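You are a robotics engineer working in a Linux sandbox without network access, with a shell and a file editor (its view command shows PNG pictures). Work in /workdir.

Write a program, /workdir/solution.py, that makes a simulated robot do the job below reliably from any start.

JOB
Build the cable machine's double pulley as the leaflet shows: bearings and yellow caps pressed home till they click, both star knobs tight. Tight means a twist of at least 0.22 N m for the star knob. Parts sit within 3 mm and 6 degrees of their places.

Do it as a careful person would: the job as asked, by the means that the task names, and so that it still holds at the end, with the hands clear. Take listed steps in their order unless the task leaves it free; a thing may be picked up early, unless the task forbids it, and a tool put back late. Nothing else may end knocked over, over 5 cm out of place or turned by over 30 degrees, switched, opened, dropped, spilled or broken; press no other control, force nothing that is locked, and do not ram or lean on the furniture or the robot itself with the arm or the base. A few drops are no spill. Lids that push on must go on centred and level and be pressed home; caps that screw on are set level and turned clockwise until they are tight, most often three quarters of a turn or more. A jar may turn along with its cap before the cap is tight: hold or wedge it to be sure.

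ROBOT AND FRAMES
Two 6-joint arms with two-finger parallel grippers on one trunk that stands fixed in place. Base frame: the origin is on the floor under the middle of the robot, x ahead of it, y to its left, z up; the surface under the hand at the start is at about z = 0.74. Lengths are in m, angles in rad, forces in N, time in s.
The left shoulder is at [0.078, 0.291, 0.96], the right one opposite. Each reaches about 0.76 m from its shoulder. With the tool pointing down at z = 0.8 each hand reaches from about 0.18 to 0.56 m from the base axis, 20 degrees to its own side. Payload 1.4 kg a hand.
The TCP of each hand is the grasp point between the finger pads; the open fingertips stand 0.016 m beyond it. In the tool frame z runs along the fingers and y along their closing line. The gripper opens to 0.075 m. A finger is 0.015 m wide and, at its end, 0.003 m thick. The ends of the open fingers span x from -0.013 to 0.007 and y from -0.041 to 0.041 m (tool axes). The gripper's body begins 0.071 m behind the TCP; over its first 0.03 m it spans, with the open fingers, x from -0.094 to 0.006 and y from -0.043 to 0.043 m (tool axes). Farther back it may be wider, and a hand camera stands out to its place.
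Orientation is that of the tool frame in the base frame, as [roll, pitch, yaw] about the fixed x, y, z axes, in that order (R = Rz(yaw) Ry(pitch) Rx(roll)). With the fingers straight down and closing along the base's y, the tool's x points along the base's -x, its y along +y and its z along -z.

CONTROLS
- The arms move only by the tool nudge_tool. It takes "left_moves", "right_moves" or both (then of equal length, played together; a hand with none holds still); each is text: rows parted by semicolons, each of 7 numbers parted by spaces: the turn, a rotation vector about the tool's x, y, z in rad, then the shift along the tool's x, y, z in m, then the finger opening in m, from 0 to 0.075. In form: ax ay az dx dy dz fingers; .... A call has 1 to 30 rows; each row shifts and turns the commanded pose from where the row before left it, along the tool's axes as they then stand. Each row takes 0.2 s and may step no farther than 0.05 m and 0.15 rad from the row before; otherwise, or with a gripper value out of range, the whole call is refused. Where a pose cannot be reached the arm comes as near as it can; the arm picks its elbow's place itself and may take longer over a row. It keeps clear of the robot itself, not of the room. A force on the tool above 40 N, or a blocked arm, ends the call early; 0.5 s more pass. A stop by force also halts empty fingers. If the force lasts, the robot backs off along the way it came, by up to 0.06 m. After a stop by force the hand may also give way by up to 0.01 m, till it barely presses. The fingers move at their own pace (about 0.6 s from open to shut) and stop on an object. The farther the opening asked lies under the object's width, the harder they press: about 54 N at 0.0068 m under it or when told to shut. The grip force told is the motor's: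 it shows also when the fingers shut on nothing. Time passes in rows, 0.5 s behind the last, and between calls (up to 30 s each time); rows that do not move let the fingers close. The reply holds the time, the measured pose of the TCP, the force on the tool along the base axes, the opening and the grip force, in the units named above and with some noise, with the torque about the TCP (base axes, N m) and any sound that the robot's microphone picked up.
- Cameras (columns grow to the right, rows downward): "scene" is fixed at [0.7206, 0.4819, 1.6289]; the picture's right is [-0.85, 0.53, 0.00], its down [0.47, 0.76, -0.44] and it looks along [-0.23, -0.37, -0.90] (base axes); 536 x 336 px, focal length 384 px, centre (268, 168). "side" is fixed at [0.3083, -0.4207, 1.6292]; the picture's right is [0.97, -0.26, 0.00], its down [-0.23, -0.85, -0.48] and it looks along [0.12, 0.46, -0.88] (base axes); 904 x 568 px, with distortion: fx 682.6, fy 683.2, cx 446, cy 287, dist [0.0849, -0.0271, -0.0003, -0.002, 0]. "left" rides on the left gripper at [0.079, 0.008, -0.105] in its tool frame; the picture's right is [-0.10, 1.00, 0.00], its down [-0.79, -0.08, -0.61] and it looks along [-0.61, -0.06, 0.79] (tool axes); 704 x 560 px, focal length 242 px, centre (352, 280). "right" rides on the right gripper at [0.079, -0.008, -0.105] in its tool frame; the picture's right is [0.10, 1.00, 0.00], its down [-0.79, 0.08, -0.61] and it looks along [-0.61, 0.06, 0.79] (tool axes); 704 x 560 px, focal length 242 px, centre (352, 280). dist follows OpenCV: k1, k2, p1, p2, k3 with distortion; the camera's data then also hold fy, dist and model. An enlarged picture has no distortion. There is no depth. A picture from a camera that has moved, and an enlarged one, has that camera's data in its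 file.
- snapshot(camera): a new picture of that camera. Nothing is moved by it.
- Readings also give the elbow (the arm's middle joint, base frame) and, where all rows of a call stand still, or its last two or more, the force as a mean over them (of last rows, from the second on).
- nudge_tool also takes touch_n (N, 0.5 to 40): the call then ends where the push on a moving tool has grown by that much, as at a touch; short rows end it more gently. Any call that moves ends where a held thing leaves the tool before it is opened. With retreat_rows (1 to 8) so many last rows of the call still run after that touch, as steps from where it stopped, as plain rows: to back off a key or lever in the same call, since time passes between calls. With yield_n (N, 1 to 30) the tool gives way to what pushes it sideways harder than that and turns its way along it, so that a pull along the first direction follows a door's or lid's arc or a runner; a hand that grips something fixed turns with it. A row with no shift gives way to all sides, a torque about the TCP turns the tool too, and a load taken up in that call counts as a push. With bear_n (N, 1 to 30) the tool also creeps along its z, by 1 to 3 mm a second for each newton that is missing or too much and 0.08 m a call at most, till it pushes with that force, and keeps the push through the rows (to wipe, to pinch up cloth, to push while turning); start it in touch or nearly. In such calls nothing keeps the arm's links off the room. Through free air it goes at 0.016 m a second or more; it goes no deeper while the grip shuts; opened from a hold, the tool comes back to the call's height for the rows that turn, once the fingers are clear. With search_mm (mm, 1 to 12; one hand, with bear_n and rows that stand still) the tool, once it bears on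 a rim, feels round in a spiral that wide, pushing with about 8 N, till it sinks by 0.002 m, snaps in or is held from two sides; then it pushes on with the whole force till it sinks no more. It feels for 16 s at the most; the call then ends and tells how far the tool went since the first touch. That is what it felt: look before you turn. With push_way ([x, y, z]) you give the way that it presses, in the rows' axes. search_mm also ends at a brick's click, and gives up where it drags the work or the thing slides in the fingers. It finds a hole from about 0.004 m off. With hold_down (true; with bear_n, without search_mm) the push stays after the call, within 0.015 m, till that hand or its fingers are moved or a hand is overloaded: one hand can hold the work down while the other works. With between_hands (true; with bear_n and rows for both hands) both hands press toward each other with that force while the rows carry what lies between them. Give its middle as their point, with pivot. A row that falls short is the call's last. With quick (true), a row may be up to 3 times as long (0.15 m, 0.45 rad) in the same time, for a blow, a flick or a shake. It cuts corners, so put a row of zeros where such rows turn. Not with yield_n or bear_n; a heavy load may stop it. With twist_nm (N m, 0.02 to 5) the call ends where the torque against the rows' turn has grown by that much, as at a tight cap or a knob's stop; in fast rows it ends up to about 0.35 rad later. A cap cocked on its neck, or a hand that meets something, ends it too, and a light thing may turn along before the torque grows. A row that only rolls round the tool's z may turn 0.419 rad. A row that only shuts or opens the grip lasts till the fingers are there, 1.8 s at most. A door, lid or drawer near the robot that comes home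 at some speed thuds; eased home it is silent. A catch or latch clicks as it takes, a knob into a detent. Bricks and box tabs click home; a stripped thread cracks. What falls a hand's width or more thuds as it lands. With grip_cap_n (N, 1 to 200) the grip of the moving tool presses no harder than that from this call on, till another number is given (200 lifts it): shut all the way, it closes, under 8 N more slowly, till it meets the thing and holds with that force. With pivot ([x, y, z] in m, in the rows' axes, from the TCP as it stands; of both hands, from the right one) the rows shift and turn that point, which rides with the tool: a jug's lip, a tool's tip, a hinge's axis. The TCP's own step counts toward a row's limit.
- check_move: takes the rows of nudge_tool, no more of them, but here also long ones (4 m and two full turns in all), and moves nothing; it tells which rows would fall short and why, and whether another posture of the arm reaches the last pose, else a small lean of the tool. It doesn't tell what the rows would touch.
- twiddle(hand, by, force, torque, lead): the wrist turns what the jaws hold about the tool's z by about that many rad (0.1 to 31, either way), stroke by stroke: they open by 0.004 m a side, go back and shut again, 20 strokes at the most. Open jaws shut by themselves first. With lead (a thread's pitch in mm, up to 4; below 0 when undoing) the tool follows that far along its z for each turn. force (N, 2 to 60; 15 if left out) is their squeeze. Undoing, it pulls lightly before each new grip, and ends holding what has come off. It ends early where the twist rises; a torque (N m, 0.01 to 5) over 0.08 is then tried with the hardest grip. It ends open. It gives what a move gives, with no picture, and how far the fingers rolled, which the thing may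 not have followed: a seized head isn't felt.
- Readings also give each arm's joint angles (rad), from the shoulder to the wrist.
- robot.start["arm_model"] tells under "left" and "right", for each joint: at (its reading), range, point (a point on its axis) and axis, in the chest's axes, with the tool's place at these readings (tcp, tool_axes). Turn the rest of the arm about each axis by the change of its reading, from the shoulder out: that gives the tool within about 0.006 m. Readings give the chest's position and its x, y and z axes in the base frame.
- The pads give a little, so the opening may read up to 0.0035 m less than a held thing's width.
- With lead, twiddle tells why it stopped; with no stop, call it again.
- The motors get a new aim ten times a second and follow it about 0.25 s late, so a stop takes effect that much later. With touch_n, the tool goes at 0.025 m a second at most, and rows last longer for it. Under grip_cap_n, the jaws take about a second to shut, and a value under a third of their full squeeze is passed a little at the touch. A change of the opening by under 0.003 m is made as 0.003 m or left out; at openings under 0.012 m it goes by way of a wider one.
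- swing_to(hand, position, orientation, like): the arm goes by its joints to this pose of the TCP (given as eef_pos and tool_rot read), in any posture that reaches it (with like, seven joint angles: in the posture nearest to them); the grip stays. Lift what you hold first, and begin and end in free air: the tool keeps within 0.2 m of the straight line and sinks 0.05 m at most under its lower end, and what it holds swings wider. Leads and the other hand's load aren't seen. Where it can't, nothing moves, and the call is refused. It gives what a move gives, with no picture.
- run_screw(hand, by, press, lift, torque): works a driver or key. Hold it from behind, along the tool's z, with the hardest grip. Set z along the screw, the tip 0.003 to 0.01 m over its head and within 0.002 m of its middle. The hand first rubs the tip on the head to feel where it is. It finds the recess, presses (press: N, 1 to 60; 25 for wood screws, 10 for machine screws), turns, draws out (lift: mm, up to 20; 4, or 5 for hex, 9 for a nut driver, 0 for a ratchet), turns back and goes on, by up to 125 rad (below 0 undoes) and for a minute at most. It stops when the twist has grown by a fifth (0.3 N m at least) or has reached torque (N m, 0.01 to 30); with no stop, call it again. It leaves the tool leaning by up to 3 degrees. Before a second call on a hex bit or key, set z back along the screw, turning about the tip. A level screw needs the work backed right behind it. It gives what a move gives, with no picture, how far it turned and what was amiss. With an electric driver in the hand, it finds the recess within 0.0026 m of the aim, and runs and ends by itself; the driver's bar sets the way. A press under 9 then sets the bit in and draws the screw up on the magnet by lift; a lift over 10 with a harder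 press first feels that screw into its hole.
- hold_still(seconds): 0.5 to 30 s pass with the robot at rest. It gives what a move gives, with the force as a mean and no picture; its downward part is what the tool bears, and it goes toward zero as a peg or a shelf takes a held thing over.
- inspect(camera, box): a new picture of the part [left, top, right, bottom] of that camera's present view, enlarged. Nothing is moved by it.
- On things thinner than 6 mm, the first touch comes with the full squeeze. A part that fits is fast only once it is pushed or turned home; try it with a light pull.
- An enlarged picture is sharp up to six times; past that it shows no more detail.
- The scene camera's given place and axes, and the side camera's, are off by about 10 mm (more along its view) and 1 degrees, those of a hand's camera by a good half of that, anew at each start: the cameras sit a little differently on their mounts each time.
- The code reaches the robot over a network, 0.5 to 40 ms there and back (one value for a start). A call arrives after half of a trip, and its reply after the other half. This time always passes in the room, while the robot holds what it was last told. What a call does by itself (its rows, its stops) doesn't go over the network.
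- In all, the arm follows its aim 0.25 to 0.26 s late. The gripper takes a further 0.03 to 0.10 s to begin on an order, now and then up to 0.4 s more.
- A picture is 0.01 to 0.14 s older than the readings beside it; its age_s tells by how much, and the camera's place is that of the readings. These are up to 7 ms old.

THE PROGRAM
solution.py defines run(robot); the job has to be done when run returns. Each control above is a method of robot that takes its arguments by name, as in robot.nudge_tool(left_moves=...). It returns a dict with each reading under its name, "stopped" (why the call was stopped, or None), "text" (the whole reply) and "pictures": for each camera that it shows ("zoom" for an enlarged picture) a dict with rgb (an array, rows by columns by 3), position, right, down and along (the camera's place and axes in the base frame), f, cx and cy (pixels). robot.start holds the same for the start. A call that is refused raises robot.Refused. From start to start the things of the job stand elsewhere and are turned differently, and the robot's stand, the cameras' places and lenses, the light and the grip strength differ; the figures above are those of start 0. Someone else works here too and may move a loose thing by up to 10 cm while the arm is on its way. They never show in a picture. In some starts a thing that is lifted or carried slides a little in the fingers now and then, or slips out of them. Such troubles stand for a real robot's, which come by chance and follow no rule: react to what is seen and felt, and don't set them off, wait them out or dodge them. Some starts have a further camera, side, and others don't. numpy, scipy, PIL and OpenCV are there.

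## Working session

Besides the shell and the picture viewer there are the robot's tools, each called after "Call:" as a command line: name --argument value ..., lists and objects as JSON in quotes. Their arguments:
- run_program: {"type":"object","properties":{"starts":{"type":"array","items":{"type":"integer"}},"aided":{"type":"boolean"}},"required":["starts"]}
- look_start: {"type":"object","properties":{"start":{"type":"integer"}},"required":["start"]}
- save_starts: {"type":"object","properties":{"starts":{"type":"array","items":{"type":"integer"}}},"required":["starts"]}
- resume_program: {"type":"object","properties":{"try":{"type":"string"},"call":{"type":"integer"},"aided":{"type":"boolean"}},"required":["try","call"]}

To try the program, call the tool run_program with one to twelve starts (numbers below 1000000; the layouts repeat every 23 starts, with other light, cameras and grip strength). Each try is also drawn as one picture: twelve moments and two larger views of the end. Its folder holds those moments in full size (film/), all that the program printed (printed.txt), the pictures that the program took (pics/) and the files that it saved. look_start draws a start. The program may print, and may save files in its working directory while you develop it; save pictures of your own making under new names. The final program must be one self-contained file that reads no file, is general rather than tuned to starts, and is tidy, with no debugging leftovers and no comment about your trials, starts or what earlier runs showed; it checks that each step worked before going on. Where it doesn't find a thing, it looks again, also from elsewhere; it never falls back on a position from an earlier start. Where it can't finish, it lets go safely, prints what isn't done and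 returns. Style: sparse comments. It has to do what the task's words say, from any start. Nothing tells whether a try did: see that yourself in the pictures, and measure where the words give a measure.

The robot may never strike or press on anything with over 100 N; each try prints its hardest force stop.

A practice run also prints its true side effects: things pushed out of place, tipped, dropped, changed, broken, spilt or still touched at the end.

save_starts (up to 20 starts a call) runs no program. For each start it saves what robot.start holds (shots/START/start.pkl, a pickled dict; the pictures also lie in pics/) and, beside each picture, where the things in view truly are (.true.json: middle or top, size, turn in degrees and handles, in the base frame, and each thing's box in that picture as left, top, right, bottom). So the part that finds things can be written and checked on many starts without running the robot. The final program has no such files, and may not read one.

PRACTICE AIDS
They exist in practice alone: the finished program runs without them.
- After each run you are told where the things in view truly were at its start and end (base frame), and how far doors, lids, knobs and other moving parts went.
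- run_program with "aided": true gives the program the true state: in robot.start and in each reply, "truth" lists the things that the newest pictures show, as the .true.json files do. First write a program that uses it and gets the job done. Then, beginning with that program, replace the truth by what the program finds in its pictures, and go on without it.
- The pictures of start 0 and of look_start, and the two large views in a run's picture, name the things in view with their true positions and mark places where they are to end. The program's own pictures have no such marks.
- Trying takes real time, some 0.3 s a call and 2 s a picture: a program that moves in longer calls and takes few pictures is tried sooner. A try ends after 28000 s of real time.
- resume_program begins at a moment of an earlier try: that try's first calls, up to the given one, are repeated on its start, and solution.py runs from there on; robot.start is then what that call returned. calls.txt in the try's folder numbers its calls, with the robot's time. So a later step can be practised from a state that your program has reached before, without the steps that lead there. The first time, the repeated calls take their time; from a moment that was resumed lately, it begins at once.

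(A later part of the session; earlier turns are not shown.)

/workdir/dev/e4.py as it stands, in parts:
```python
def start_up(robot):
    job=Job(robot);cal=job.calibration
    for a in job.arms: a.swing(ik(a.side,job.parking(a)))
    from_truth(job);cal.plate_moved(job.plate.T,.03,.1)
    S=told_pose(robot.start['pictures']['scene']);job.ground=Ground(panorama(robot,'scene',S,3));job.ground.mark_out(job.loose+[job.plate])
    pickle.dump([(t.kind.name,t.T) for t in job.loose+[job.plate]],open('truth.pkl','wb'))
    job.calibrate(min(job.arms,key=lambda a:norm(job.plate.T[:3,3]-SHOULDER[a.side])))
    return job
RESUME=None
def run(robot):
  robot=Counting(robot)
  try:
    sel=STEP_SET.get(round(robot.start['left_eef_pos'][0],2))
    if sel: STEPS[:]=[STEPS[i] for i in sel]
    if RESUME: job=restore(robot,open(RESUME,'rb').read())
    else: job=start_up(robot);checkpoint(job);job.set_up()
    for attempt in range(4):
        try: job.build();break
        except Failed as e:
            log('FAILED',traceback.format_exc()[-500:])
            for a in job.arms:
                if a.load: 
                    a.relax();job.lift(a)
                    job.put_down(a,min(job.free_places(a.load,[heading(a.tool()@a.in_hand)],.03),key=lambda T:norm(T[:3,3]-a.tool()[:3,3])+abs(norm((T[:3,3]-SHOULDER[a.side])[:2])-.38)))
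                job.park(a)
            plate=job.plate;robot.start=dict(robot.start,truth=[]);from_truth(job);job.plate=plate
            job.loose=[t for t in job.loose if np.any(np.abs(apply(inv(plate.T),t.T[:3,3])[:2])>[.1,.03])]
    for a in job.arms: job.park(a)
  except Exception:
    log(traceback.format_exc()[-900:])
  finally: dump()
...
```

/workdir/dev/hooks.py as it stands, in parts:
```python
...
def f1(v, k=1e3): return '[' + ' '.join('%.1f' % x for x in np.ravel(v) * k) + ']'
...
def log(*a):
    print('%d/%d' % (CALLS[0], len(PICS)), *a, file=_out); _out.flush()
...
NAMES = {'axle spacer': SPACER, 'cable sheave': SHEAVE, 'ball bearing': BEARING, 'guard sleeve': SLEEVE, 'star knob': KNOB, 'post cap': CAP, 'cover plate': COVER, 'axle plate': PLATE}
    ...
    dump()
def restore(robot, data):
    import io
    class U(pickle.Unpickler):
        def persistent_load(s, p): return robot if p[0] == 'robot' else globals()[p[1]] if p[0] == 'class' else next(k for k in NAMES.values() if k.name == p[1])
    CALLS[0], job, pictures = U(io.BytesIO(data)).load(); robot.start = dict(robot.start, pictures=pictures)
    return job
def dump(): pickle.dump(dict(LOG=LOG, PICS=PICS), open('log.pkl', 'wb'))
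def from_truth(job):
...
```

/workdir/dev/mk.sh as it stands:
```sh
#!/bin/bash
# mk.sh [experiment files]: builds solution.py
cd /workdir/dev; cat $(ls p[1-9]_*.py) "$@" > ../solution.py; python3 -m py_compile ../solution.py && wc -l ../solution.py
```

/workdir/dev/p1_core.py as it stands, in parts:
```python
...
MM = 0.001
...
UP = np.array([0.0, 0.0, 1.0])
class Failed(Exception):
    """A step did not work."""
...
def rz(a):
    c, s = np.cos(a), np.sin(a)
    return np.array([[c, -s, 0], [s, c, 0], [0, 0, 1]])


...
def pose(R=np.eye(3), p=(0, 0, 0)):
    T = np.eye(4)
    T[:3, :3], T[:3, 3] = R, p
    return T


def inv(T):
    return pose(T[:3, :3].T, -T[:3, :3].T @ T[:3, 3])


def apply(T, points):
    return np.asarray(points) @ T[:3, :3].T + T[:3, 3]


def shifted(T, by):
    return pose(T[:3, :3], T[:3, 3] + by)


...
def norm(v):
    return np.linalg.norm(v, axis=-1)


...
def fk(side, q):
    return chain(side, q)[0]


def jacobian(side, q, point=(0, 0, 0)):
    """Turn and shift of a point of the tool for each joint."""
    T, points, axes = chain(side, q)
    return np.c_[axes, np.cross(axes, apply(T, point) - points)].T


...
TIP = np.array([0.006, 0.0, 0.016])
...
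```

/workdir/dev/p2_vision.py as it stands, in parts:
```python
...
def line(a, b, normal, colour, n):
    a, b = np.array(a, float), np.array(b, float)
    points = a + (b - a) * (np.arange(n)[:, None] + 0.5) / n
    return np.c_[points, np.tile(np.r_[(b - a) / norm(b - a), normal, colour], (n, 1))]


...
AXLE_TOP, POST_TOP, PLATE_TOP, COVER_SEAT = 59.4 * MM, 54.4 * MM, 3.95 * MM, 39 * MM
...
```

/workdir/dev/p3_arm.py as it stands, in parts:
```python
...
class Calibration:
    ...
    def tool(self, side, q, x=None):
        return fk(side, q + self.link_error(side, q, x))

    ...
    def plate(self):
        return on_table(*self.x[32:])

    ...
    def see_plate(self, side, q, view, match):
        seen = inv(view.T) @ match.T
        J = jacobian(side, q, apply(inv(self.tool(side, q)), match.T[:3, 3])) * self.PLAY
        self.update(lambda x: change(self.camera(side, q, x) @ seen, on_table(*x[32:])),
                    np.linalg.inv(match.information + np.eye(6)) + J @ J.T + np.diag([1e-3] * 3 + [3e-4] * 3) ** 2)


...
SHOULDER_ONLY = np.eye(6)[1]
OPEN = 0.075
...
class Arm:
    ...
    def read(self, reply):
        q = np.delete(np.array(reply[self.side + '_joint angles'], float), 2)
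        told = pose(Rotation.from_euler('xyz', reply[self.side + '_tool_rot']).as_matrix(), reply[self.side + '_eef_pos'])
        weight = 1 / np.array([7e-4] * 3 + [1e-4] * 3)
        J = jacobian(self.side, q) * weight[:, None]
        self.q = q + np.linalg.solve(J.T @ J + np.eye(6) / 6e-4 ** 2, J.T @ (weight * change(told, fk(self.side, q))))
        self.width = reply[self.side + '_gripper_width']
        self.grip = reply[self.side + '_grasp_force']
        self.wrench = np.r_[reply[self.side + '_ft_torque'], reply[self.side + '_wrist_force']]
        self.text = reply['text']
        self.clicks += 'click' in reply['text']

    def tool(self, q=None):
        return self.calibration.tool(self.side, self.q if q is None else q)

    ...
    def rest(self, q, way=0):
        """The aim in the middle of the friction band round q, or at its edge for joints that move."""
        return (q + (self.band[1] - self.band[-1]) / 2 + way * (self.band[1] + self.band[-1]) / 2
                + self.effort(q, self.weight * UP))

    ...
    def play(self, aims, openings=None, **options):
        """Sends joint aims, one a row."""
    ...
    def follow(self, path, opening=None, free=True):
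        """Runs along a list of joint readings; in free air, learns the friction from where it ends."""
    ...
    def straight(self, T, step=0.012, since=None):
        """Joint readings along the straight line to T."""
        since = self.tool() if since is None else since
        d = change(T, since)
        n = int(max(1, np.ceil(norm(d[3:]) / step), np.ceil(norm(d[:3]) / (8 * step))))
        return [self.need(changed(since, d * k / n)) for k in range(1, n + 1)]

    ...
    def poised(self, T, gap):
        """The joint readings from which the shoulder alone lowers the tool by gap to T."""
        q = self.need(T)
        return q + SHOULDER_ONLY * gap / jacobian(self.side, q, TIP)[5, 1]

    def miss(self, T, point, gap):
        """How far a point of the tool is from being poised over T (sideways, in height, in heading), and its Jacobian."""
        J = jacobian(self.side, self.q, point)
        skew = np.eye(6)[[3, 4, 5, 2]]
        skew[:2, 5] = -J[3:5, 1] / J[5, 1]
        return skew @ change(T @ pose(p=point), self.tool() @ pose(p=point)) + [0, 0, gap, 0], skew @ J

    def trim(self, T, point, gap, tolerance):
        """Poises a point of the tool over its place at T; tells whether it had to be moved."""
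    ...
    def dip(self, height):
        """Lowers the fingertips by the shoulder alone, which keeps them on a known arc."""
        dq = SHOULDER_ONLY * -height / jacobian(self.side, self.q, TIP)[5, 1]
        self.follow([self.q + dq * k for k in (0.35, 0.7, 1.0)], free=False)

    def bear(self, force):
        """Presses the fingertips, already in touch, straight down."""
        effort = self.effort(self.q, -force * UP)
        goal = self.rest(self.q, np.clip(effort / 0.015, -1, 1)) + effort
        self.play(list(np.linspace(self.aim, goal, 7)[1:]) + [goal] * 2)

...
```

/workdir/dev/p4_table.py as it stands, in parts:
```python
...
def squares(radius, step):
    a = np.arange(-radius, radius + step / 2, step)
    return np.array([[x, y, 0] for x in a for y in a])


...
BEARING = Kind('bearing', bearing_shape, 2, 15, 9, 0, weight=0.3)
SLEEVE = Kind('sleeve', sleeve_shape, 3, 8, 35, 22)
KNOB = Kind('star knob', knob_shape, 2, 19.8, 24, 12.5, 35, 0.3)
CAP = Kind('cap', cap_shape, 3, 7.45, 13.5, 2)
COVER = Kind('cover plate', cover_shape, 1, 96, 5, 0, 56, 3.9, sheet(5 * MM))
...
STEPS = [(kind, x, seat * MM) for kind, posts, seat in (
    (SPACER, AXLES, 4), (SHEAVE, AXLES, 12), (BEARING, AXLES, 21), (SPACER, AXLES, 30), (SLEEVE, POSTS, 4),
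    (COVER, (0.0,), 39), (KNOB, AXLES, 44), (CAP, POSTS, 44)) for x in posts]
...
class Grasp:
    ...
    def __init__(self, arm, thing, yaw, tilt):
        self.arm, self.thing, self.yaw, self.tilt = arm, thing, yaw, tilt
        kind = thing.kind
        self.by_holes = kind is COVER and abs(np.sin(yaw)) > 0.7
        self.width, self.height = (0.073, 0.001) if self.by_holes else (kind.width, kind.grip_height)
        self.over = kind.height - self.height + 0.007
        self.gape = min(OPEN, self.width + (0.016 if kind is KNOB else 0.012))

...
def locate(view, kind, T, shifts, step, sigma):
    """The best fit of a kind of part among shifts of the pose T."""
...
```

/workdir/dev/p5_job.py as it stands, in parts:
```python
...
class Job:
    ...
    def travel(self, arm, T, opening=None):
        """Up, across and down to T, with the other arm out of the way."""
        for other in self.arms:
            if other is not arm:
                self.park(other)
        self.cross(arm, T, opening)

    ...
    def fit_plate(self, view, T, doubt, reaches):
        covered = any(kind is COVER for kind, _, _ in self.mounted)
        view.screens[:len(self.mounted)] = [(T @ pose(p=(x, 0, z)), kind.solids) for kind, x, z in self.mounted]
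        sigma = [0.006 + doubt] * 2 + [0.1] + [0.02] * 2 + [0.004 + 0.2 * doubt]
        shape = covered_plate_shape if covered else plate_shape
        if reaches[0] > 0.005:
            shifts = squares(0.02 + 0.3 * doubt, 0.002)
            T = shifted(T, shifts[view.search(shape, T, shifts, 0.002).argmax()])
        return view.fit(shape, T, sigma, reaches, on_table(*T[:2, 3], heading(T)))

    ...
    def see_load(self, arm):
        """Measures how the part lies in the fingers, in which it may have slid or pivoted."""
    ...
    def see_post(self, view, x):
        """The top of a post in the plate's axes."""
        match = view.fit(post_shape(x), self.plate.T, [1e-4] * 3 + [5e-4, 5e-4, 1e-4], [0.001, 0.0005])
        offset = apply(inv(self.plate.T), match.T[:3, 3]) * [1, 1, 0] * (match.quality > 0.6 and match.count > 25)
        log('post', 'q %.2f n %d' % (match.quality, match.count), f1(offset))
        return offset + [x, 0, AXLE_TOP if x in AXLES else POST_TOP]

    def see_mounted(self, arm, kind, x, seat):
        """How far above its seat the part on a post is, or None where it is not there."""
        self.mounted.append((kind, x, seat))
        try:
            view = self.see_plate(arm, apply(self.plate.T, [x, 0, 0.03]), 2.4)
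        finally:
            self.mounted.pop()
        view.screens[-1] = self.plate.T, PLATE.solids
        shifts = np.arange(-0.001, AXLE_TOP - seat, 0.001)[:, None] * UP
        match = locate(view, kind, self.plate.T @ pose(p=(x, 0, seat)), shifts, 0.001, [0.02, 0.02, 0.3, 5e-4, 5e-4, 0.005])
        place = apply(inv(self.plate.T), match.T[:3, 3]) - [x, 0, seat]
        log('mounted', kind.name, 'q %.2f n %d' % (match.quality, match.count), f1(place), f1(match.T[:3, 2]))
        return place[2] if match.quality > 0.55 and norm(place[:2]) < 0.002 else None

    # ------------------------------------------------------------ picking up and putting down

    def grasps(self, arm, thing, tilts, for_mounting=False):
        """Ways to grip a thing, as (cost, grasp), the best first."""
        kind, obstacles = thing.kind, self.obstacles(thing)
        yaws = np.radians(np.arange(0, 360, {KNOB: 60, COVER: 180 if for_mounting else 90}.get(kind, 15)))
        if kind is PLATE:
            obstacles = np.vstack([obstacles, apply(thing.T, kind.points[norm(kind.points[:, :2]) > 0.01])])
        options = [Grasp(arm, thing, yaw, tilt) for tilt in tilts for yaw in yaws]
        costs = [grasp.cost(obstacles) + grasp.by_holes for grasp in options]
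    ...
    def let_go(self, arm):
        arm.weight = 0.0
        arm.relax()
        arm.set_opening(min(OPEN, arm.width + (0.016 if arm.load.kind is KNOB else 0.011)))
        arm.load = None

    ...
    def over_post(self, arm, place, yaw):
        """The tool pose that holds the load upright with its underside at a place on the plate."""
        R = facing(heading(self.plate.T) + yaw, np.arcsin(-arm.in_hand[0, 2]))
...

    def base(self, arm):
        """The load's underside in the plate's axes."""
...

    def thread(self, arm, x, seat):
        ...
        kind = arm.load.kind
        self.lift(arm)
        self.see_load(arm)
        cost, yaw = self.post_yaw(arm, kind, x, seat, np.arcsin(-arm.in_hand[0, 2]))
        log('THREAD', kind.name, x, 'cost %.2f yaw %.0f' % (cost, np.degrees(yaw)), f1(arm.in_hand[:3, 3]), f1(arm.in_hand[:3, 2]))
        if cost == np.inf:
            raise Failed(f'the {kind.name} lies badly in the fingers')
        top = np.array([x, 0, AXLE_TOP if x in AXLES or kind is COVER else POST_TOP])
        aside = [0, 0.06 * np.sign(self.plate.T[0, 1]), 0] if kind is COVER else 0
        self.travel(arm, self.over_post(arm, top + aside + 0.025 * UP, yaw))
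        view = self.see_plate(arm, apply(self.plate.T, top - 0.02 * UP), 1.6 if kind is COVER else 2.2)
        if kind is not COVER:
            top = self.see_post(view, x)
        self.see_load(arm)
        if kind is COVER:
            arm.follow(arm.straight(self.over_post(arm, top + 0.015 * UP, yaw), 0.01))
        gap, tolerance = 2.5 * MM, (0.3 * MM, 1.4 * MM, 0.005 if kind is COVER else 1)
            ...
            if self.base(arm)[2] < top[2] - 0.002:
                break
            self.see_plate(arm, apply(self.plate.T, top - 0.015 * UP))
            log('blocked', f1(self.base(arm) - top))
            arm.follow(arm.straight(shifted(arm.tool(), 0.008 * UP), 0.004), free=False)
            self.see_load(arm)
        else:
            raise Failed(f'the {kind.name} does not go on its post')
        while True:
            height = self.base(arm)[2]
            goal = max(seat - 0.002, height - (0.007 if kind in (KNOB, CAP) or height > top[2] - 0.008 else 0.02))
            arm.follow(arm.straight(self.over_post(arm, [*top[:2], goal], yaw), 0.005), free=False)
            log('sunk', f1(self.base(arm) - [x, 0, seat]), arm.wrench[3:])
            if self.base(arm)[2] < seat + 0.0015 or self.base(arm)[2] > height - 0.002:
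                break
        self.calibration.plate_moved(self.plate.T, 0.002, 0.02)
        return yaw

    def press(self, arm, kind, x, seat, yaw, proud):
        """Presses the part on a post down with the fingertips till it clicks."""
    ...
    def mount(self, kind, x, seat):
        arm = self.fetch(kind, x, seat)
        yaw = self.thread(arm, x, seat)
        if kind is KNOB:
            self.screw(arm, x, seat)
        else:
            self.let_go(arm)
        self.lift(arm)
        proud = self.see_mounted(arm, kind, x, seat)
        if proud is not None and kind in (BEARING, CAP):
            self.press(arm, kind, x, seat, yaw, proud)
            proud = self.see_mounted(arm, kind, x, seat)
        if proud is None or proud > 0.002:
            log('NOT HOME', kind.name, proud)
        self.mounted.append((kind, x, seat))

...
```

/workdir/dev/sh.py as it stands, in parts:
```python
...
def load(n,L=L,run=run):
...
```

View /workdir/pics/m.png

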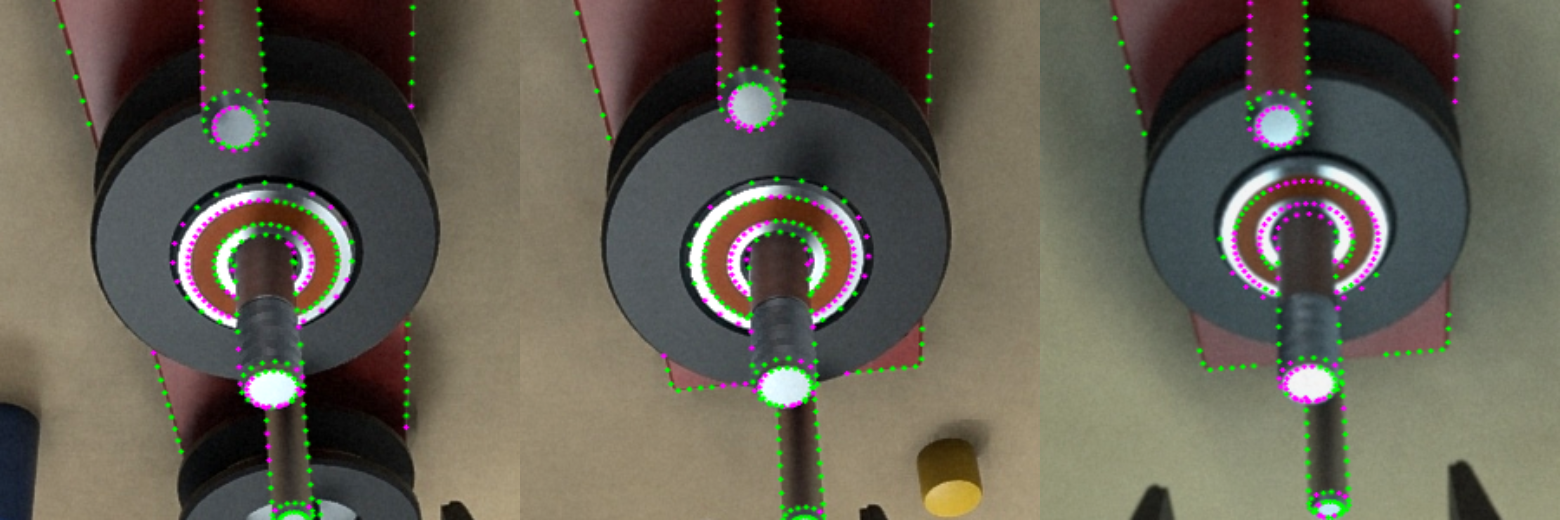

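View /workdir/runs/014_start7/film.png

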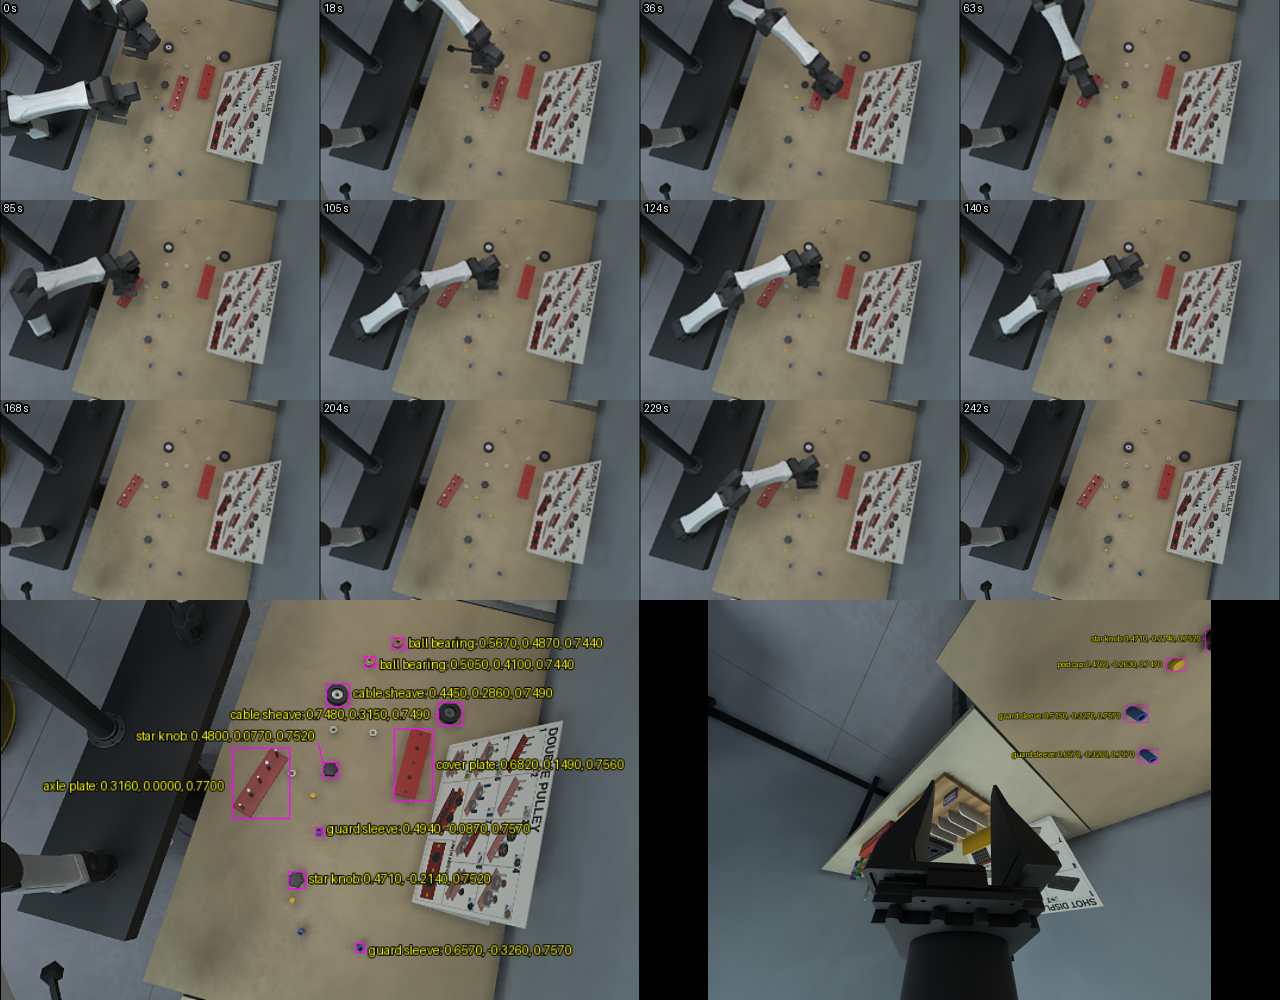

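```bash
cd /workdir/dev; cat > ed.py <<'EOF'
def sub(f,a,b,n=1):
    s=open(f).read(); assert s.count(a)>=1,(f,a); s=s.replace(a,b) if n==0 else s.replace(a,b,n); open(f,'w').write(s)
def between(f,a,b,new):
    s=open(f).read(); i=s.index(a); j=s.index(b,i) if b else len(s); open(f,'w').write(s[:i]+new+s[j:])
EOF
python3 - <<'EOF'
from ed import *
f='p3_arm.py'
sub(f,"        self.clicks += 'click' in reply['text']\n","        self.clicks += any('snap' in line or 'click' in line for line in self.text.split('\\n') if line.startswith('heard'))\n")
sub(f,"    def bear(self",'''    def feel(self, depth, sway, swivel=0.0):
        """Bears down lightly by the shoulder while the wrist circles, so that the chamfers guide the load."""
        q = self.q + SHOULDER_ONLY * -depth / jacobian(self.side, self.q, TIP)[5, 1]
        goal, reach = self.rest(q, SHOULDER_ONLY), (self.band[1] + self.band[-1]) / 2 + np.array([0, 0, 0, sway, 1.3 * sway, swivel])
        circle = [goal + reach * [0, 0, 0, np.cos(a), np.sin(a), np.cos(a / 2) * (swivel > 0)] for a in np.arange(16) * np.pi / 4]
        self.play([goal] + circle + [goal, goal, self.rest(q)])

    def bear(self''')
f='p4_table.py'
sub(f,"2, 19.8, 24, 12.5, 35, 0.3)","2, 19.8, 24, 12.5, 39, 0.3)")
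sub(f,"(0.073, 0.001) if","(0.0713, 0.001) if")
sub(f,"self.gape = min(OPEN, self.width + (0.016 if kind is KNOB else 0.012))","self.gape = min(OPEN, self.width + 0.012)")
f='p5_job.py'
sub(f,"arm.width + (0.016 if arm.load.kind is KNOB else 0.011)","arm.width + 0.012")
between(f,"        match = locate(view, kind, self.plate.T @ pose(p=(x, 0, seat))","\n    # ------------------------------------------------------------ picking","""        shifts = (shifts[:, None] + squares(0.001, 0.001)).reshape(-1, 3)
        match = locate(view, kind, self.plate.T @ pose(p=(x, 0, seat)), shifts, 0.001, [0.02, 0.02, 0.3, 0.003, 0.003, 0.005])
        place, eye = apply(inv(self.plate.T), [match.T[:3, 3], view.T[:3, 3]]) - [x, 0, seat]
        ray = (place - eye) / norm(place - eye)
        place -= ray * (place[:2] @ ray[:2]) / (ray[:2] @ ray[:2] + 0.03)
        log('mounted', kind.name, 'q %.2f n %d' % (match.quality, match.count), f1(place), f1(match.T[:3, 2]))
        return place[2] if match.quality > 0.5 and norm(place[:2]) < 0.002 else None
""")
between(f,"        aside = [0, 0.06","        while True:\n            height","""        aside = np.array([0, 0.055 * np.sign(self.plate.T[0, 1]), 0]) * (kind is COVER)
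        self.travel(arm, self.over_post(arm, top + aside + 0.025 * UP, yaw))
        view = self.see_plate(arm, apply(self.plate.T, top - 0.02 * UP), 1.6 if kind is COVER else 2.2)
        self.see_load(arm)
        if kind is not COVER:
            top = self.see_post(view, x)
        gap, tolerance = 2.5 * MM, (0.4 * MM, 1.5 * MM, 0.006 if kind is COVER else 1)
        for probe in ((0, 0), (0, 0), (2, 0), (-2, 0), (0, 2), (0, -2)):
            mouth, point = top + rz(yaw) @ [*probe, -0.4] * MM, arm.in_hand[:3, 3]
            if kind is COVER:
                arm.follow(arm.straight(self.over_post(arm, top + aside + 0.012 * UP, yaw), 0.01))
                arm.follow(arm.straight(self.over_post(arm, top + 0.8 * aside + 0.008 * UP, yaw), 0.005))
                self.see_plate(arm, None, 1.4)
                arm.follow(arm.straight(self.over_post(arm, top + 0.007 * UP, yaw), 0.01))
            arm.follow(arm.straight(arm.tool(arm.poised(self.over_post(arm, mouth, yaw), gap + 0.001)), 0.008))
            for _ in range(3):
                if kind is not COVER:
                    self.see_plate(arm, apply(self.plate.T, top - 0.015 * UP))
                before = arm.tool()
                arm.trim(self.over_post(arm, mouth, yaw), point, gap, tolerance)
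                if kind is COVER or norm(apply(arm.tool(), point) - apply(before, point)) < 0.002:
                    break
            log('aligned', probe, f1(arm.miss(self.over_post(arm, mouth, yaw), point, gap)[0]), f1(self.base(arm) - top))
            if kind is COVER: self.view(arm, apply(self.plate.T, [-0.081 * np.cos(yaw), 0, POST_TOP]), 5)
            arm.dip(self.base(arm)[2] - top[2] + 0.0045)
            log('dipped', f1(self.base(arm) - top))
            for sway in (0.006, 0.016, 0.028):
                if self.base(arm)[2] > top[2] - 0.0035:
                    arm.feel(0.005, sway, 0.03 * (kind is COVER))
                    log('felt', f1(self.base(arm) - top), arm.wrench[3:])
            if self.base(arm)[2] < top[2] - 0.0035:
                break
            log('blocked', f1(self.base(arm) - top))
            if kind in (KNOB, CAP):
                self.see_plate(arm, apply(self.plate.T, top - 0.015 * UP)); self.see_load(arm); log('blocked at', f1(self.base(arm) - top))
                break
            arm.follow(arm.straight(shifted(arm.tool(), 0.008 * UP), 0.004), free=False)
            self.see_load(arm)
        else:
            raise Failed(f'the {kind.name} does not go on its post')
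""")
sub(f,"""            if self.base(arm)[2] < seat + 0.0015 or self.base(arm)[2] > height - 0.002:
                break
""","""            if kind is COVER and seat + 0.004 < self.base(arm)[2] > height - 0.002:
                arm.feel(0.005, 0.016, 0.04)
                log('felt', f1(self.base(arm) - [x, 0, seat]), arm.wrench[3:])
            if self.base(arm)[2] < seat + 0.0015 or self.base(arm)[2] > height - 0.002:
                break
""")
sub(f,"""        if proud is not None and kind in (BEARING, CAP):
            self.press(arm, kind, x, seat, yaw, proud)""","""        if kind in (BEARING, CAP):
            self.press(arm, kind, x, seat, yaw, proud or 0.002)""")
sub(f,"        covered = any(kind is COVER for kind, _, _ in self.mounted)\n","        covered = any(kind is COVER for kind, _, _ in self.mounted)\n")
f='hooks.py'
between(f,"def restore(","def dump()","""def restore(robot, paths):
    class U(pickle.Unpickler):
        def persistent_load(s, p): return robot if p[0] == 'robot' else globals()[p[1]] if p[0] == 'class' else next(k for k in NAMES.values() if k.name == p[1])
    options = [U(open(p, 'rb')).load() for p in paths]
    CALLS[0], job, pictures = min(options, key=lambda o: sum(norm(fk(a.side, a.q)[:3, 3] - robot.start[a.side + '_eef_pos']) for a in o[1].arms))
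    robot.start = dict(robot.start, pictures=pictures)
    return job
""")
f='e4.py'
sub(f,"restore(robot,open(RESUME,'rb').read())","restore(robot,RESUME)")
sub(f,"    else: job=start_up","""    if RESUME:
        if len(job.mounted)==3: STEPS[:]=[STEPS[i] for i in (8,9,10,11,12,13,14)]
    else: job=start_up""")
sub(f,"for attempt in range(4):","for attempt in range(2):")
sub(f,"            for a in job.arms:\n                if a.load: ","            if attempt: break\n            for a in job.arms:\n                if a.load: ")
sub(f,"log('FAILED',traceback.format_exc()[-500:])","log('FAILED',e,[f.name for f in traceback.extract_tb(e.__traceback__)][2:])")
sub(f,"RESUME=None","RESUME=['/workdir/runs/014_start2/cp0240.pkl']")
EOF
ls ../runs/014_start2/*.pkl ../runs/014_start0/*.pkl | tr '\n' ' '; grep -n "heard" ../runs/014_start0/out.txt;  ./mk.sh hooks.py e4.py
```

```text
../runs/014_start0/cp0025.pkl ../runs/014_start0/cp0043.pkl ../runs/014_start0/cp0110.pkl ../runs/014_start0/cp0162.pkl ../runs/014_start0/cp0191.pkl ../runs/014_start0/cp0233.pkl ../runs/014_start0/cp0273.pkl ../runs/014_start0/cp0343.pkl ../runs/014_start0/cp0438.pkl ../runs/014_start0/cp0489.pkl ../runs/014_start0/cp0549.pkl ../runs/014_start0/cp0580.pkl ../runs/014_start0/cp0623.pkl ../runs/014_start0/cp0671.pkl ../runs/014_start0/cp0680.pkl ../runs/014_start0/cp0689.pkl ../runs/014_start0/log.pkl ../runs/014_start0/truth.pkl ../runs/014_start2/cp0025.pkl ../runs/014_start2/cp0046.pkl ../runs/014_start2/cp0154.pkl ../runs/014_start2/cp0189.pkl ../runs/014_start2/cp0240.pkl ../runs/014_start2/cp0298.pkl ../runs/014_start2/cp0306.pkl ../runs/014_start2/cp0315.pkl ../runs/014_start2/log.pkl ../runs/014_start2/truth.pkl 176:338/72    ! heard: snap
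1655 ../solution.py
```

Call:
resume_program --try "014_start2" --call 240 --aided true

```text
start 2: the program ran to its end; ended at 1473 s after 819 calls; force stops 0; side effects: none; picture: runs/015_start2/film.png
truly, at the start (base frame, m): axle plate middle [0.486, 0.064, 0.77], turned -86.0 degrees; axle spacer middle [0.567, 0.224, 0.744], turned -60.0 degrees; axle spacer middle [0.364, 0.057, 0.744], turned 26.0 degrees; cable sheave middle [0.563, 0.31, 0.749], turned 54.0 degrees; axle spacer middle [0.276, 0.228, 0.744], turned 97.0 degrees; axle spacer middle [0.49, 0.188, 0.744], turned 20.0 degrees; cable sheave middle [0.54, 0.462, 0.749], turned -61.0 degrees; guard sleeve middle [0.573, -0.107, 0.757], turned -168.0 degrees; guard sleeve middle [0.381, -0.185, 0.757], turned 97.0 degrees; guard sleeve middle [0.622, -0.207, 0.757], turned 51.0 degrees; cover plate middle [0.646, 0.083, 0.756], turned -92.0 degrees; ball bearing middle [0.379, 0.138, 0.744], turned 17.0 degrees; star knob middle [0.349, -0.009, 0.752], turned -15.0 degrees; ball bearing middle [0.648, 0.268, 0.744], turned 4.0 degrees; star knob middle [0.645, -0.275, 0.752], turned -174.0 degrees; post cap middle [0.671, -0.151, 0.747], turned -162.0 degrees
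truly, at the end (base frame, m): axle plate middle [0.266, 0.053, 0.77], turned -118.0 degrees; axle spacer middle [0.567, 0.224, 0.744], turned -60.0 degrees; axle spacer middle [0.364, 0.057, 0.744], turned 26.0 degrees; cable sheave middle [0.563, 0.31, 0.749], turned 54.0 degrees; axle spacer middle [0.276, 0.228, 0.744], turned 97.0 degrees; axle spacer middle [0.49, 0.188, 0.744], turned 20.0 degrees; cable sheave middle [0.54, 0.462, 0.749], turned -61.0 degrees; guard sleeve middle [0.266, 0.053, 0.762], turned -126.0 degrees; guard sleeve middle [0.304, 0.125, 0.762], turned 140.0 degrees; guard sleeve middle [0.228, -0.018, 0.762], turned 100.0 degrees; cover plate middle [0.266, 0.054, 0.782], turned -117.0 degrees; ball bearing middle [0.379, 0.138, 0.744], turned 17.0 degrees; star knob middle [0.291, 0.101, 0.82], turned 93.0 degrees; ball bearing middle [0.648, 0.268, 0.744], turned 4.0 degrees; star knob middle [0.285, 0.09, 0.796], turned -92.0 degrees; post cap middle [0.671, -0.151, 0.747], turned -162.0 degrees
```

```bash
cd /workdir/runs; cut -c1-150 015_start2/out.txt | grep -A75 "THREAD cover" | grep -v "thing \|post q"; grep "knob \[\|STROKE\|FAILED\|grip w\|  ! " 015_start2/out.txt | cut -c1-130 | head -90
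```

```text
289/5 THREAD cover plate 0.0 cost 0.08 yaw 180 [3.2 0.1 17.9] [-344.1 6.0 -938.9]
291/6 plate right q 0.80 n 209 [-0.9 -1.4 4.3 -1.1 -0.7 0.1]
292/7 load cover plate q 0.88 n 184 [-0.9 3.2 0.8 -0.1 -0.0 0.1] w 55.9
295/8 plate right q 0.83 n 191 [2.0 -0.5 -1.4 -0.5 0.8 -0.0]
300/8 aligned (0, 0) [0.3 -0.0 1.4 0.5] [-0.4 -0.2 0.7]
302/9 dipped [0.3 -0.5 -1.6]
303/9 felt [0.2 -1.5 -6.2] [-0.8 -1.  -4.4]
304/9 sunk [-0.4 -0.5 7.4] [ 0.8  0.6 -3. ]
305/9 sunk [-0.6 -0.6 0.6] [-0.2 -0.7 -1.4]
309/10 plate right q 0.80 n 191 [-2.1 3.2 -2.8 -0.7 -1.5 1.0]
309/10 mounted cover plate q 0.98 n 116 [-0.1 0.0 1.3] [2.5 3.7 1000.0]
309/10 CHECKPOINT 4 sim 424 real 350 cpu 2
309/10 PICK star knob right yaw 6 tilt 27 [645.0 -275.0 740.0]
323/12 at [1.6 -0.6 15.2]
325/12 grip w 38.1 f 33
327/13 load star knob q 0.76 n 86 [8.1 5.3 -2.1 0.5 -0.2 -1.4] w 38.1
327/13 THREAD star knob -0.041 cost 0.07 yaw 180 [12.3 -0.2 29.0] [-463.3 12.0 -886.1]
330/14 plate right q 0.76 n 76 [0.3 -1.1 -3.9 0.3 0.4 -0.1]
331/15 load star knob q 0.78 n 88 [-1.6 3.2 0.1 0.3 -0.0 -0.3] w 38.1
333/16 plate right q 0.81 n 38 [0.5 0.3 -9.1 0.1 0.2 -0.5]
337/16 aligned (0, 0) [0.1 0.1 -0.6 -8.9] [-1.0 0.2 2.7]
338/16 dipped [1.0 0.5 -1.4]
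339/16 felt [1.6 0.2 -5.6] [-0.3  1.3 -0.5]
340/16 sunk [0.8 -0.9 8.5] [-0.3 -0.7  5.8]
340/16 STROKE [ 54.0537 159.0537  73.5846] [0.8 -0.9 8.5]
341/16   twist 0.293 of 0.300 [-0.15  0.    0.12  2.9   3.2   2.9 ] lag [7.0 -5.7 20.8 4.7 22.4 26.6] [1.0 -1.4 8.9] w 38.1
345/17 plate right q 0.63 n 184 [-10.7 -5.8 5.4 -0.5 -0.6 0.7]
346/18 knob [-0.2 0.1 8.4] yaw -16.5 plate turned 0.3
348/19 plate right q 0.68 n 210 [9.5 6.0 4.4 1.0 -0.3 -0.8]
352/20 at [0.6 1.5 13.7]
354/20 grip w 38.1 f 35
354/20 STROKE [ 54.011  159.011  117.6832] [0.4 0.1 8.4]
355/20   twist 0.297 of 0.300 [ 0.09 -0.03  0.13  4.    2.9   4.2 ] lag [8.1 -7.6 24.9 -5.5 35.0 23.0] [0.2 -0.4 8.7] w 38.1
356/20   twist 0.297 of 0.300 [-0.03  0.05  0.1   2.4   3.4   2.9 ] lag [8.0 -8.0 25.3 0.7 29.5 23.0] [-0.0 -0.6 8.7] w 38.1
357/20   twist 0.297 of 0.300 [-0.1   0.03  0.11  2.7   4.2   2.7 ] lag [8.1 -6.3 23.0 5.0 25.0 23.9] [0.1 -0.7 8.9] w 38.1
358/20   twist 0.209 of 0.211 [ 0.06 -0.03  0.1  -0.4  -2.5   0.4 ] lag [7.7 15.6 -1.7 -4.2 23.7 21.1] [-0.2 -1.5 8.6] w 38.1
362/21 plate right q 0.62 n 168 [2.0 -4.0 -6.3 -0.5 1.5 0.3]
363/22 knob [0.2 -0.2 8.0] yaw -79.4 plate turned -0.4
365/23 plate right q 0.69 n 209 [-2.2 4.6 5.1 0.5 -1.0 -0.2]
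374/24 at [-2.3 2.5 13.1]
376/24 grip w 38.1 f 34
376/24 STROKE [ 54.0365 159.0365 114.6621] [0.0 0.4 8.1]
377/24   twist 0.297 of 0.300 [0.08 0.01 0.11 4.   2.9  2.7 ] lag [5.1 -12.4 30.1 -12.1 27.8 21.2] [-0.1 -0.3 8.1] w 38.1
378/24   twist 0.300 of 0.300 [0.02 0.02 0.14 3.3  4.5  2.5 ] lag [8.6 -6.8 19.8 2.8 28.3 20.8] [0.1 -0.3 8.3] w 38.1
379/24   twist 0.299 of 0.300 [-0.17  0.08  0.15  2.6   3.2   3.1 ] lag [8.1 -9.7 25.0 0.2 24.6 21.3] [-0.0 -0.7 8.3] w 38.1
380/24   twist 0.160 of 0.158 [ 0.01 -0.02  0.11 -0.4  -2.2   0.5 ] lag [6.8 18.9 -7.0 49.9 18.1 18.2] [0.4 -1.1 7.9] w 38.1
384/25 plate right q 0.61 n 178 [2.0 -5.8 -8.3 -0.5 0.9 0.5]
385/26 knob [0.2 -0.2 7.6] yaw -139.7 plate turned -0.5
387/27 plate right q 0.69 n 207 [-1.7 5.9 4.7 1.1 -1.0 -0.5]
393/28 at [-1.9 -0.5 13.5]
395/28 grip w 38.1 f 34
395/28 STROKE [ 53.957  158.957  114.2816] [0.2 0.2 7.8]
396/28   twist 0.304 of 0.300 [0.08 0.06 0.1  4.2  3.5  2.5 ] lag [5.7 -10.8 25.7 -8.9 24.5 16.3] [0.6 0.0 7.8] w 38.1
397/28   twist 0.305 of 0.300 [-0.03  0.12  0.12  3.2   3.7   2.1 ] lag [8.2 -6.9 17.0 6.2 25.6 16.0] [0.8 -0.3 7.7] w 38.1
398/28   twist 0.301 of 0.300 [-0.04  0.05  0.11  2.7   2.8   1.1 ] lag [7.3 -9.6 22.6 1.7 22.2 19.1] [0.8 -1.0 7.7] w 38.1
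399/28   twist 0.155 of 0.153 [ 0.12 -0.05  0.13 -1.6  -4.7   4.1 ] lag [7.4 43.9 1.0 39.0 19.2 17.4] [1.6 -1.7 6.9] w 38.1
403/29 plate right q 0.57 n 165 [1.3 -5.4 -7.3 -0.5 0.9 0.5]
404/30 knob [0.0 -0.1 7.3] yaw 159.4 plate turned -0.4
406/31 plate right q 0.72 n 200 [-1.8 5.3 5.4 0.8 -0.5 -0.2]
413/32 at [-2.1 -1.9 12.0]
415/32 grip w 38.1 f 35
415/32 STROKE [ 53.9492 153.9492 113.3347] [0.7 -0.5 7.6]
416/32   twist 0.296 of 0.300 [ 0.02 -0.1   0.12  3.4   3.7   3.2 ] lag [7.5 -13.7 31.4 -18.0 27.5 24.9] [1.1 -0.3 7.6] w 38.1
417/32   twist 0.296 of 0.300 [0.03 0.   0.13 3.   4.   2.9 ] lag [7.7 -12.8 29.2 -10.2 27.5 24.5] [1.0 -0.9 7.6] w 38.1
418/32   twist 0.302 of 0.300 [-0.04  0.08  0.09  4.    4.    2.3 ] lag [7.1 -8.7 21.7 -2.0 18.8 18.8] [1.3 -1.2 7.8] w 38.1
267/2 grip w 70.0 f 46
287/4 grip w 55.9 f 53
325/12 grip w 38.1 f 33
340/16 STROKE [ 54.0537 159.0537  73.5846] [0.8 -0.9 8.5]
346/18 knob [-0.2 0.1 8.4] yaw -16.5 plate turned 0.3
354/20 grip w 38.1 f 35
354/20 STROKE [ 54.011  159.011  117.6832] [0.4 0.1 8.4]
363/22 knob [0.2 -0.2 8.0] yaw -79.4 plate turned -0.4
376/24 grip w 38.1 f 34
376/24 STROKE [ 54.0365 159.0365 114.6621] [0.0 0.4 8.1]
385/26 knob [0.2 -0.2 7.6] yaw -139.7 plate turned -0.5
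395/28 grip w 38.1 f 34
395/28 STROKE [ 53.957  158.957  114.2816] [0.2 0.2 7.8]
404/30 knob [0.0 -0.1 7.3] yaw 159.4 plate turned -0.4
415/32 grip w 38.1 f 35
415/32 STROKE [ 53.9492 153.9492 113.3347] [0.7 -0.5 7.6]
424/34 knob [-0.3 -0.0 6.8] yaw 100.8 plate turned -0.5
433/36 grip w 37.6 f 34
433/36 STROKE [ 53.8657 158.8657 114.4086] [0.1 0.4 7.4]
442/38 knob [-0.0 -0.1 6.8] yaw 40.0 plate turned -0.6
453/40 grip w 38.1 f 34
453/40 STROKE [ 53.8721 153.8721 113.7635] [0.1 0.4 7.1]
462/42 knob [0.3 -0.2 6.8] yaw -19.7 plate turned -0.6
471/44 grip w 38.1 f 34
471/44 STROKE [ 53.8396 153.8396 113.497 ] [0.3 0.3 6.9]
480/46 knob [0.0 -0.1 6.3] yaw -78.7 plate turned -0.6
487/48 grip w 37.8 f 34
487/48 STROKE [ 53.7492 153.7492 114.2464] [0.3 0.3 6.7]
496/50 knob [-0.0 -0.0 6.0] yaw -139.4 plate turned -0.2
506/52 grip w 38.1 f 35
506/52 STROKE [ 53.7384 153.7384 113.4013] [0.7 -0.1 6.5]
515/54 knob [0.2 -0.3 6.9] yaw 161.0 plate turned -0.0
523/56 grip w 38.1 f 34
523/56 STROKE [ 53.7601 153.7601 114.8172] [0.2 0.4 6.2]
532/58 knob [0.0 -0.0 5.5] yaw 101.0 plate turned -0.6
540/60 grip w 38.1 f 34
540/60 STROKE [ 53.9072 153.9072 114.0411] [0.8 -0.3 5.9]
549/62 knob [0.2 -0.0 5.4] yaw 41.3 plate turned -0.0
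558/64 grip w 37.8 f 34
558/64 STROKE [ 53.858  153.858  114.8008] [-0.0 0.4 5.6]
567/66 knob [-0.0 0.0 5.0] yaw -19.0 plate turned -0.4
575/68 grip w 38.1 f 34
575/68 STROKE [ 53.9318 153.9318 113.8215] [0.2 0.3 5.5]
584/70 knob [0.2 -0.1 4.9] yaw -78.6 plate turned -0.3
595/72 grip w 38.1 f 34
595/72 STROKE [ 53.8824 153.8824 114.6605] [0.1 0.3 5.1]
604/74 knob [0.2 -0.1 4.8] yaw -139.3 plate turned -0.4
612/76 grip w 38.1 f 34
612/76 STROKE [ 53.8567 153.8567 113.7386] [0.2 0.4 5.0]
621/78 knob [0.1 0.0 4.3] yaw 160.7 plate turned -0.1
629/80 grip w 38.1 f 35
629/80 STROKE [ 53.8107 153.8107 114.3078] [0.7 -0.2 4.6]
638/82 knob [-0.3 0.2 3.8] yaw 100.1 plate turned -0.3
645/84 grip w 37.8 f 35
645/84 STROKE [ 53.8773 153.8773 113.7122] [0.6 -0.1 4.3]
654/86 knob [0.1 -0.1 4.3] yaw 40.0 plate turned -0.1
663/88 grip w 37.8 f 34
663/88 STROKE [ 53.9418 158.9418 113.3319] [-0.3 1.3 4.2]
672/90 knob [0.0 -0.1 3.6] yaw -18.8 plate turned -0.6
679/92 grip w 38.1 f 34
679/92 STROKE [ 53.882  153.882  114.2007] [0.4 -0.1 3.9]
688/94 knob [0.0 -0.0 3.4] yaw -78.6 plate turned -0.4
695/96 grip w 38.1 f 34
695/96 STROKE [ 53.897  153.897  114.7139] [0.1 0.6 3.7]
704/98 knob [-0.3 0.2 2.9] yaw -138.4 plate turned -0.5
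713/100 grip w 37.8 f 35
713/100 STROKE [ 53.8608 158.8608 114.675 ] [0.2 0.4 3.4]
722/102 knob [0.2 -0.1 3.6] yaw 161.7 plate turned -0.1
733/104 grip w 38.1 f 34
733/104 STROKE [ 53.8609 158.8609 114.8954] [0.0 0.4 3.1]
742/106 knob [-0.3 -0.0 2.5] yaw 100.8 plate turned -0.5
750/108 grip w 38.1 f 35
750/108 STROKE [ 53.8824 158.8824 113.8213] [-0.0 0.6 2.8]
759/110 knob [0.4 -0.2 3.0] yaw 40.4 plate turned -0.3
768/112 grip w 38.1 f 34
768/112 STROKE [ 53.9198 158.9198 114.1023] [0.3 0.3 2.7]
777/114 knob [0.3 -0.2 2.8] yaw -19.9 plate turned 0.0
786/116 grip w 38.1 f 34
786/116 STROKE [ 53.9466 158.9466 113.6232] [0.1 0.3 2.3]
795/118 knob [0.1 -0.2 2.3] yaw -79.4 plate turned -0.5
802/120 grip w 38.1 f 34
802/120 STROKE [ 53.9158 158.9158 114.1209] [-0.0 0.4 2.0]
811/122 knob [0.2 -0.1 1.9] yaw -139.4 plate turned -0.2
818/124 grip w 38.1 f 35
818/124 STROKE [ 53.993  158.993  113.8743] [0.1 0.2 1.8]
827/126 knob [-0.2 0.2 1.2] yaw 161.2 plate turned -0.6
835/128 grip w 38.1 f 34
835/128 STROKE [ 53.9771 158.9771 114.2161] [0.3 -0.1 1.6]
844/130 knob [0.3 -0.2 1.7] yaw 100.6 plate turned -0.2
851/132 grip w 38.1 f 34
```

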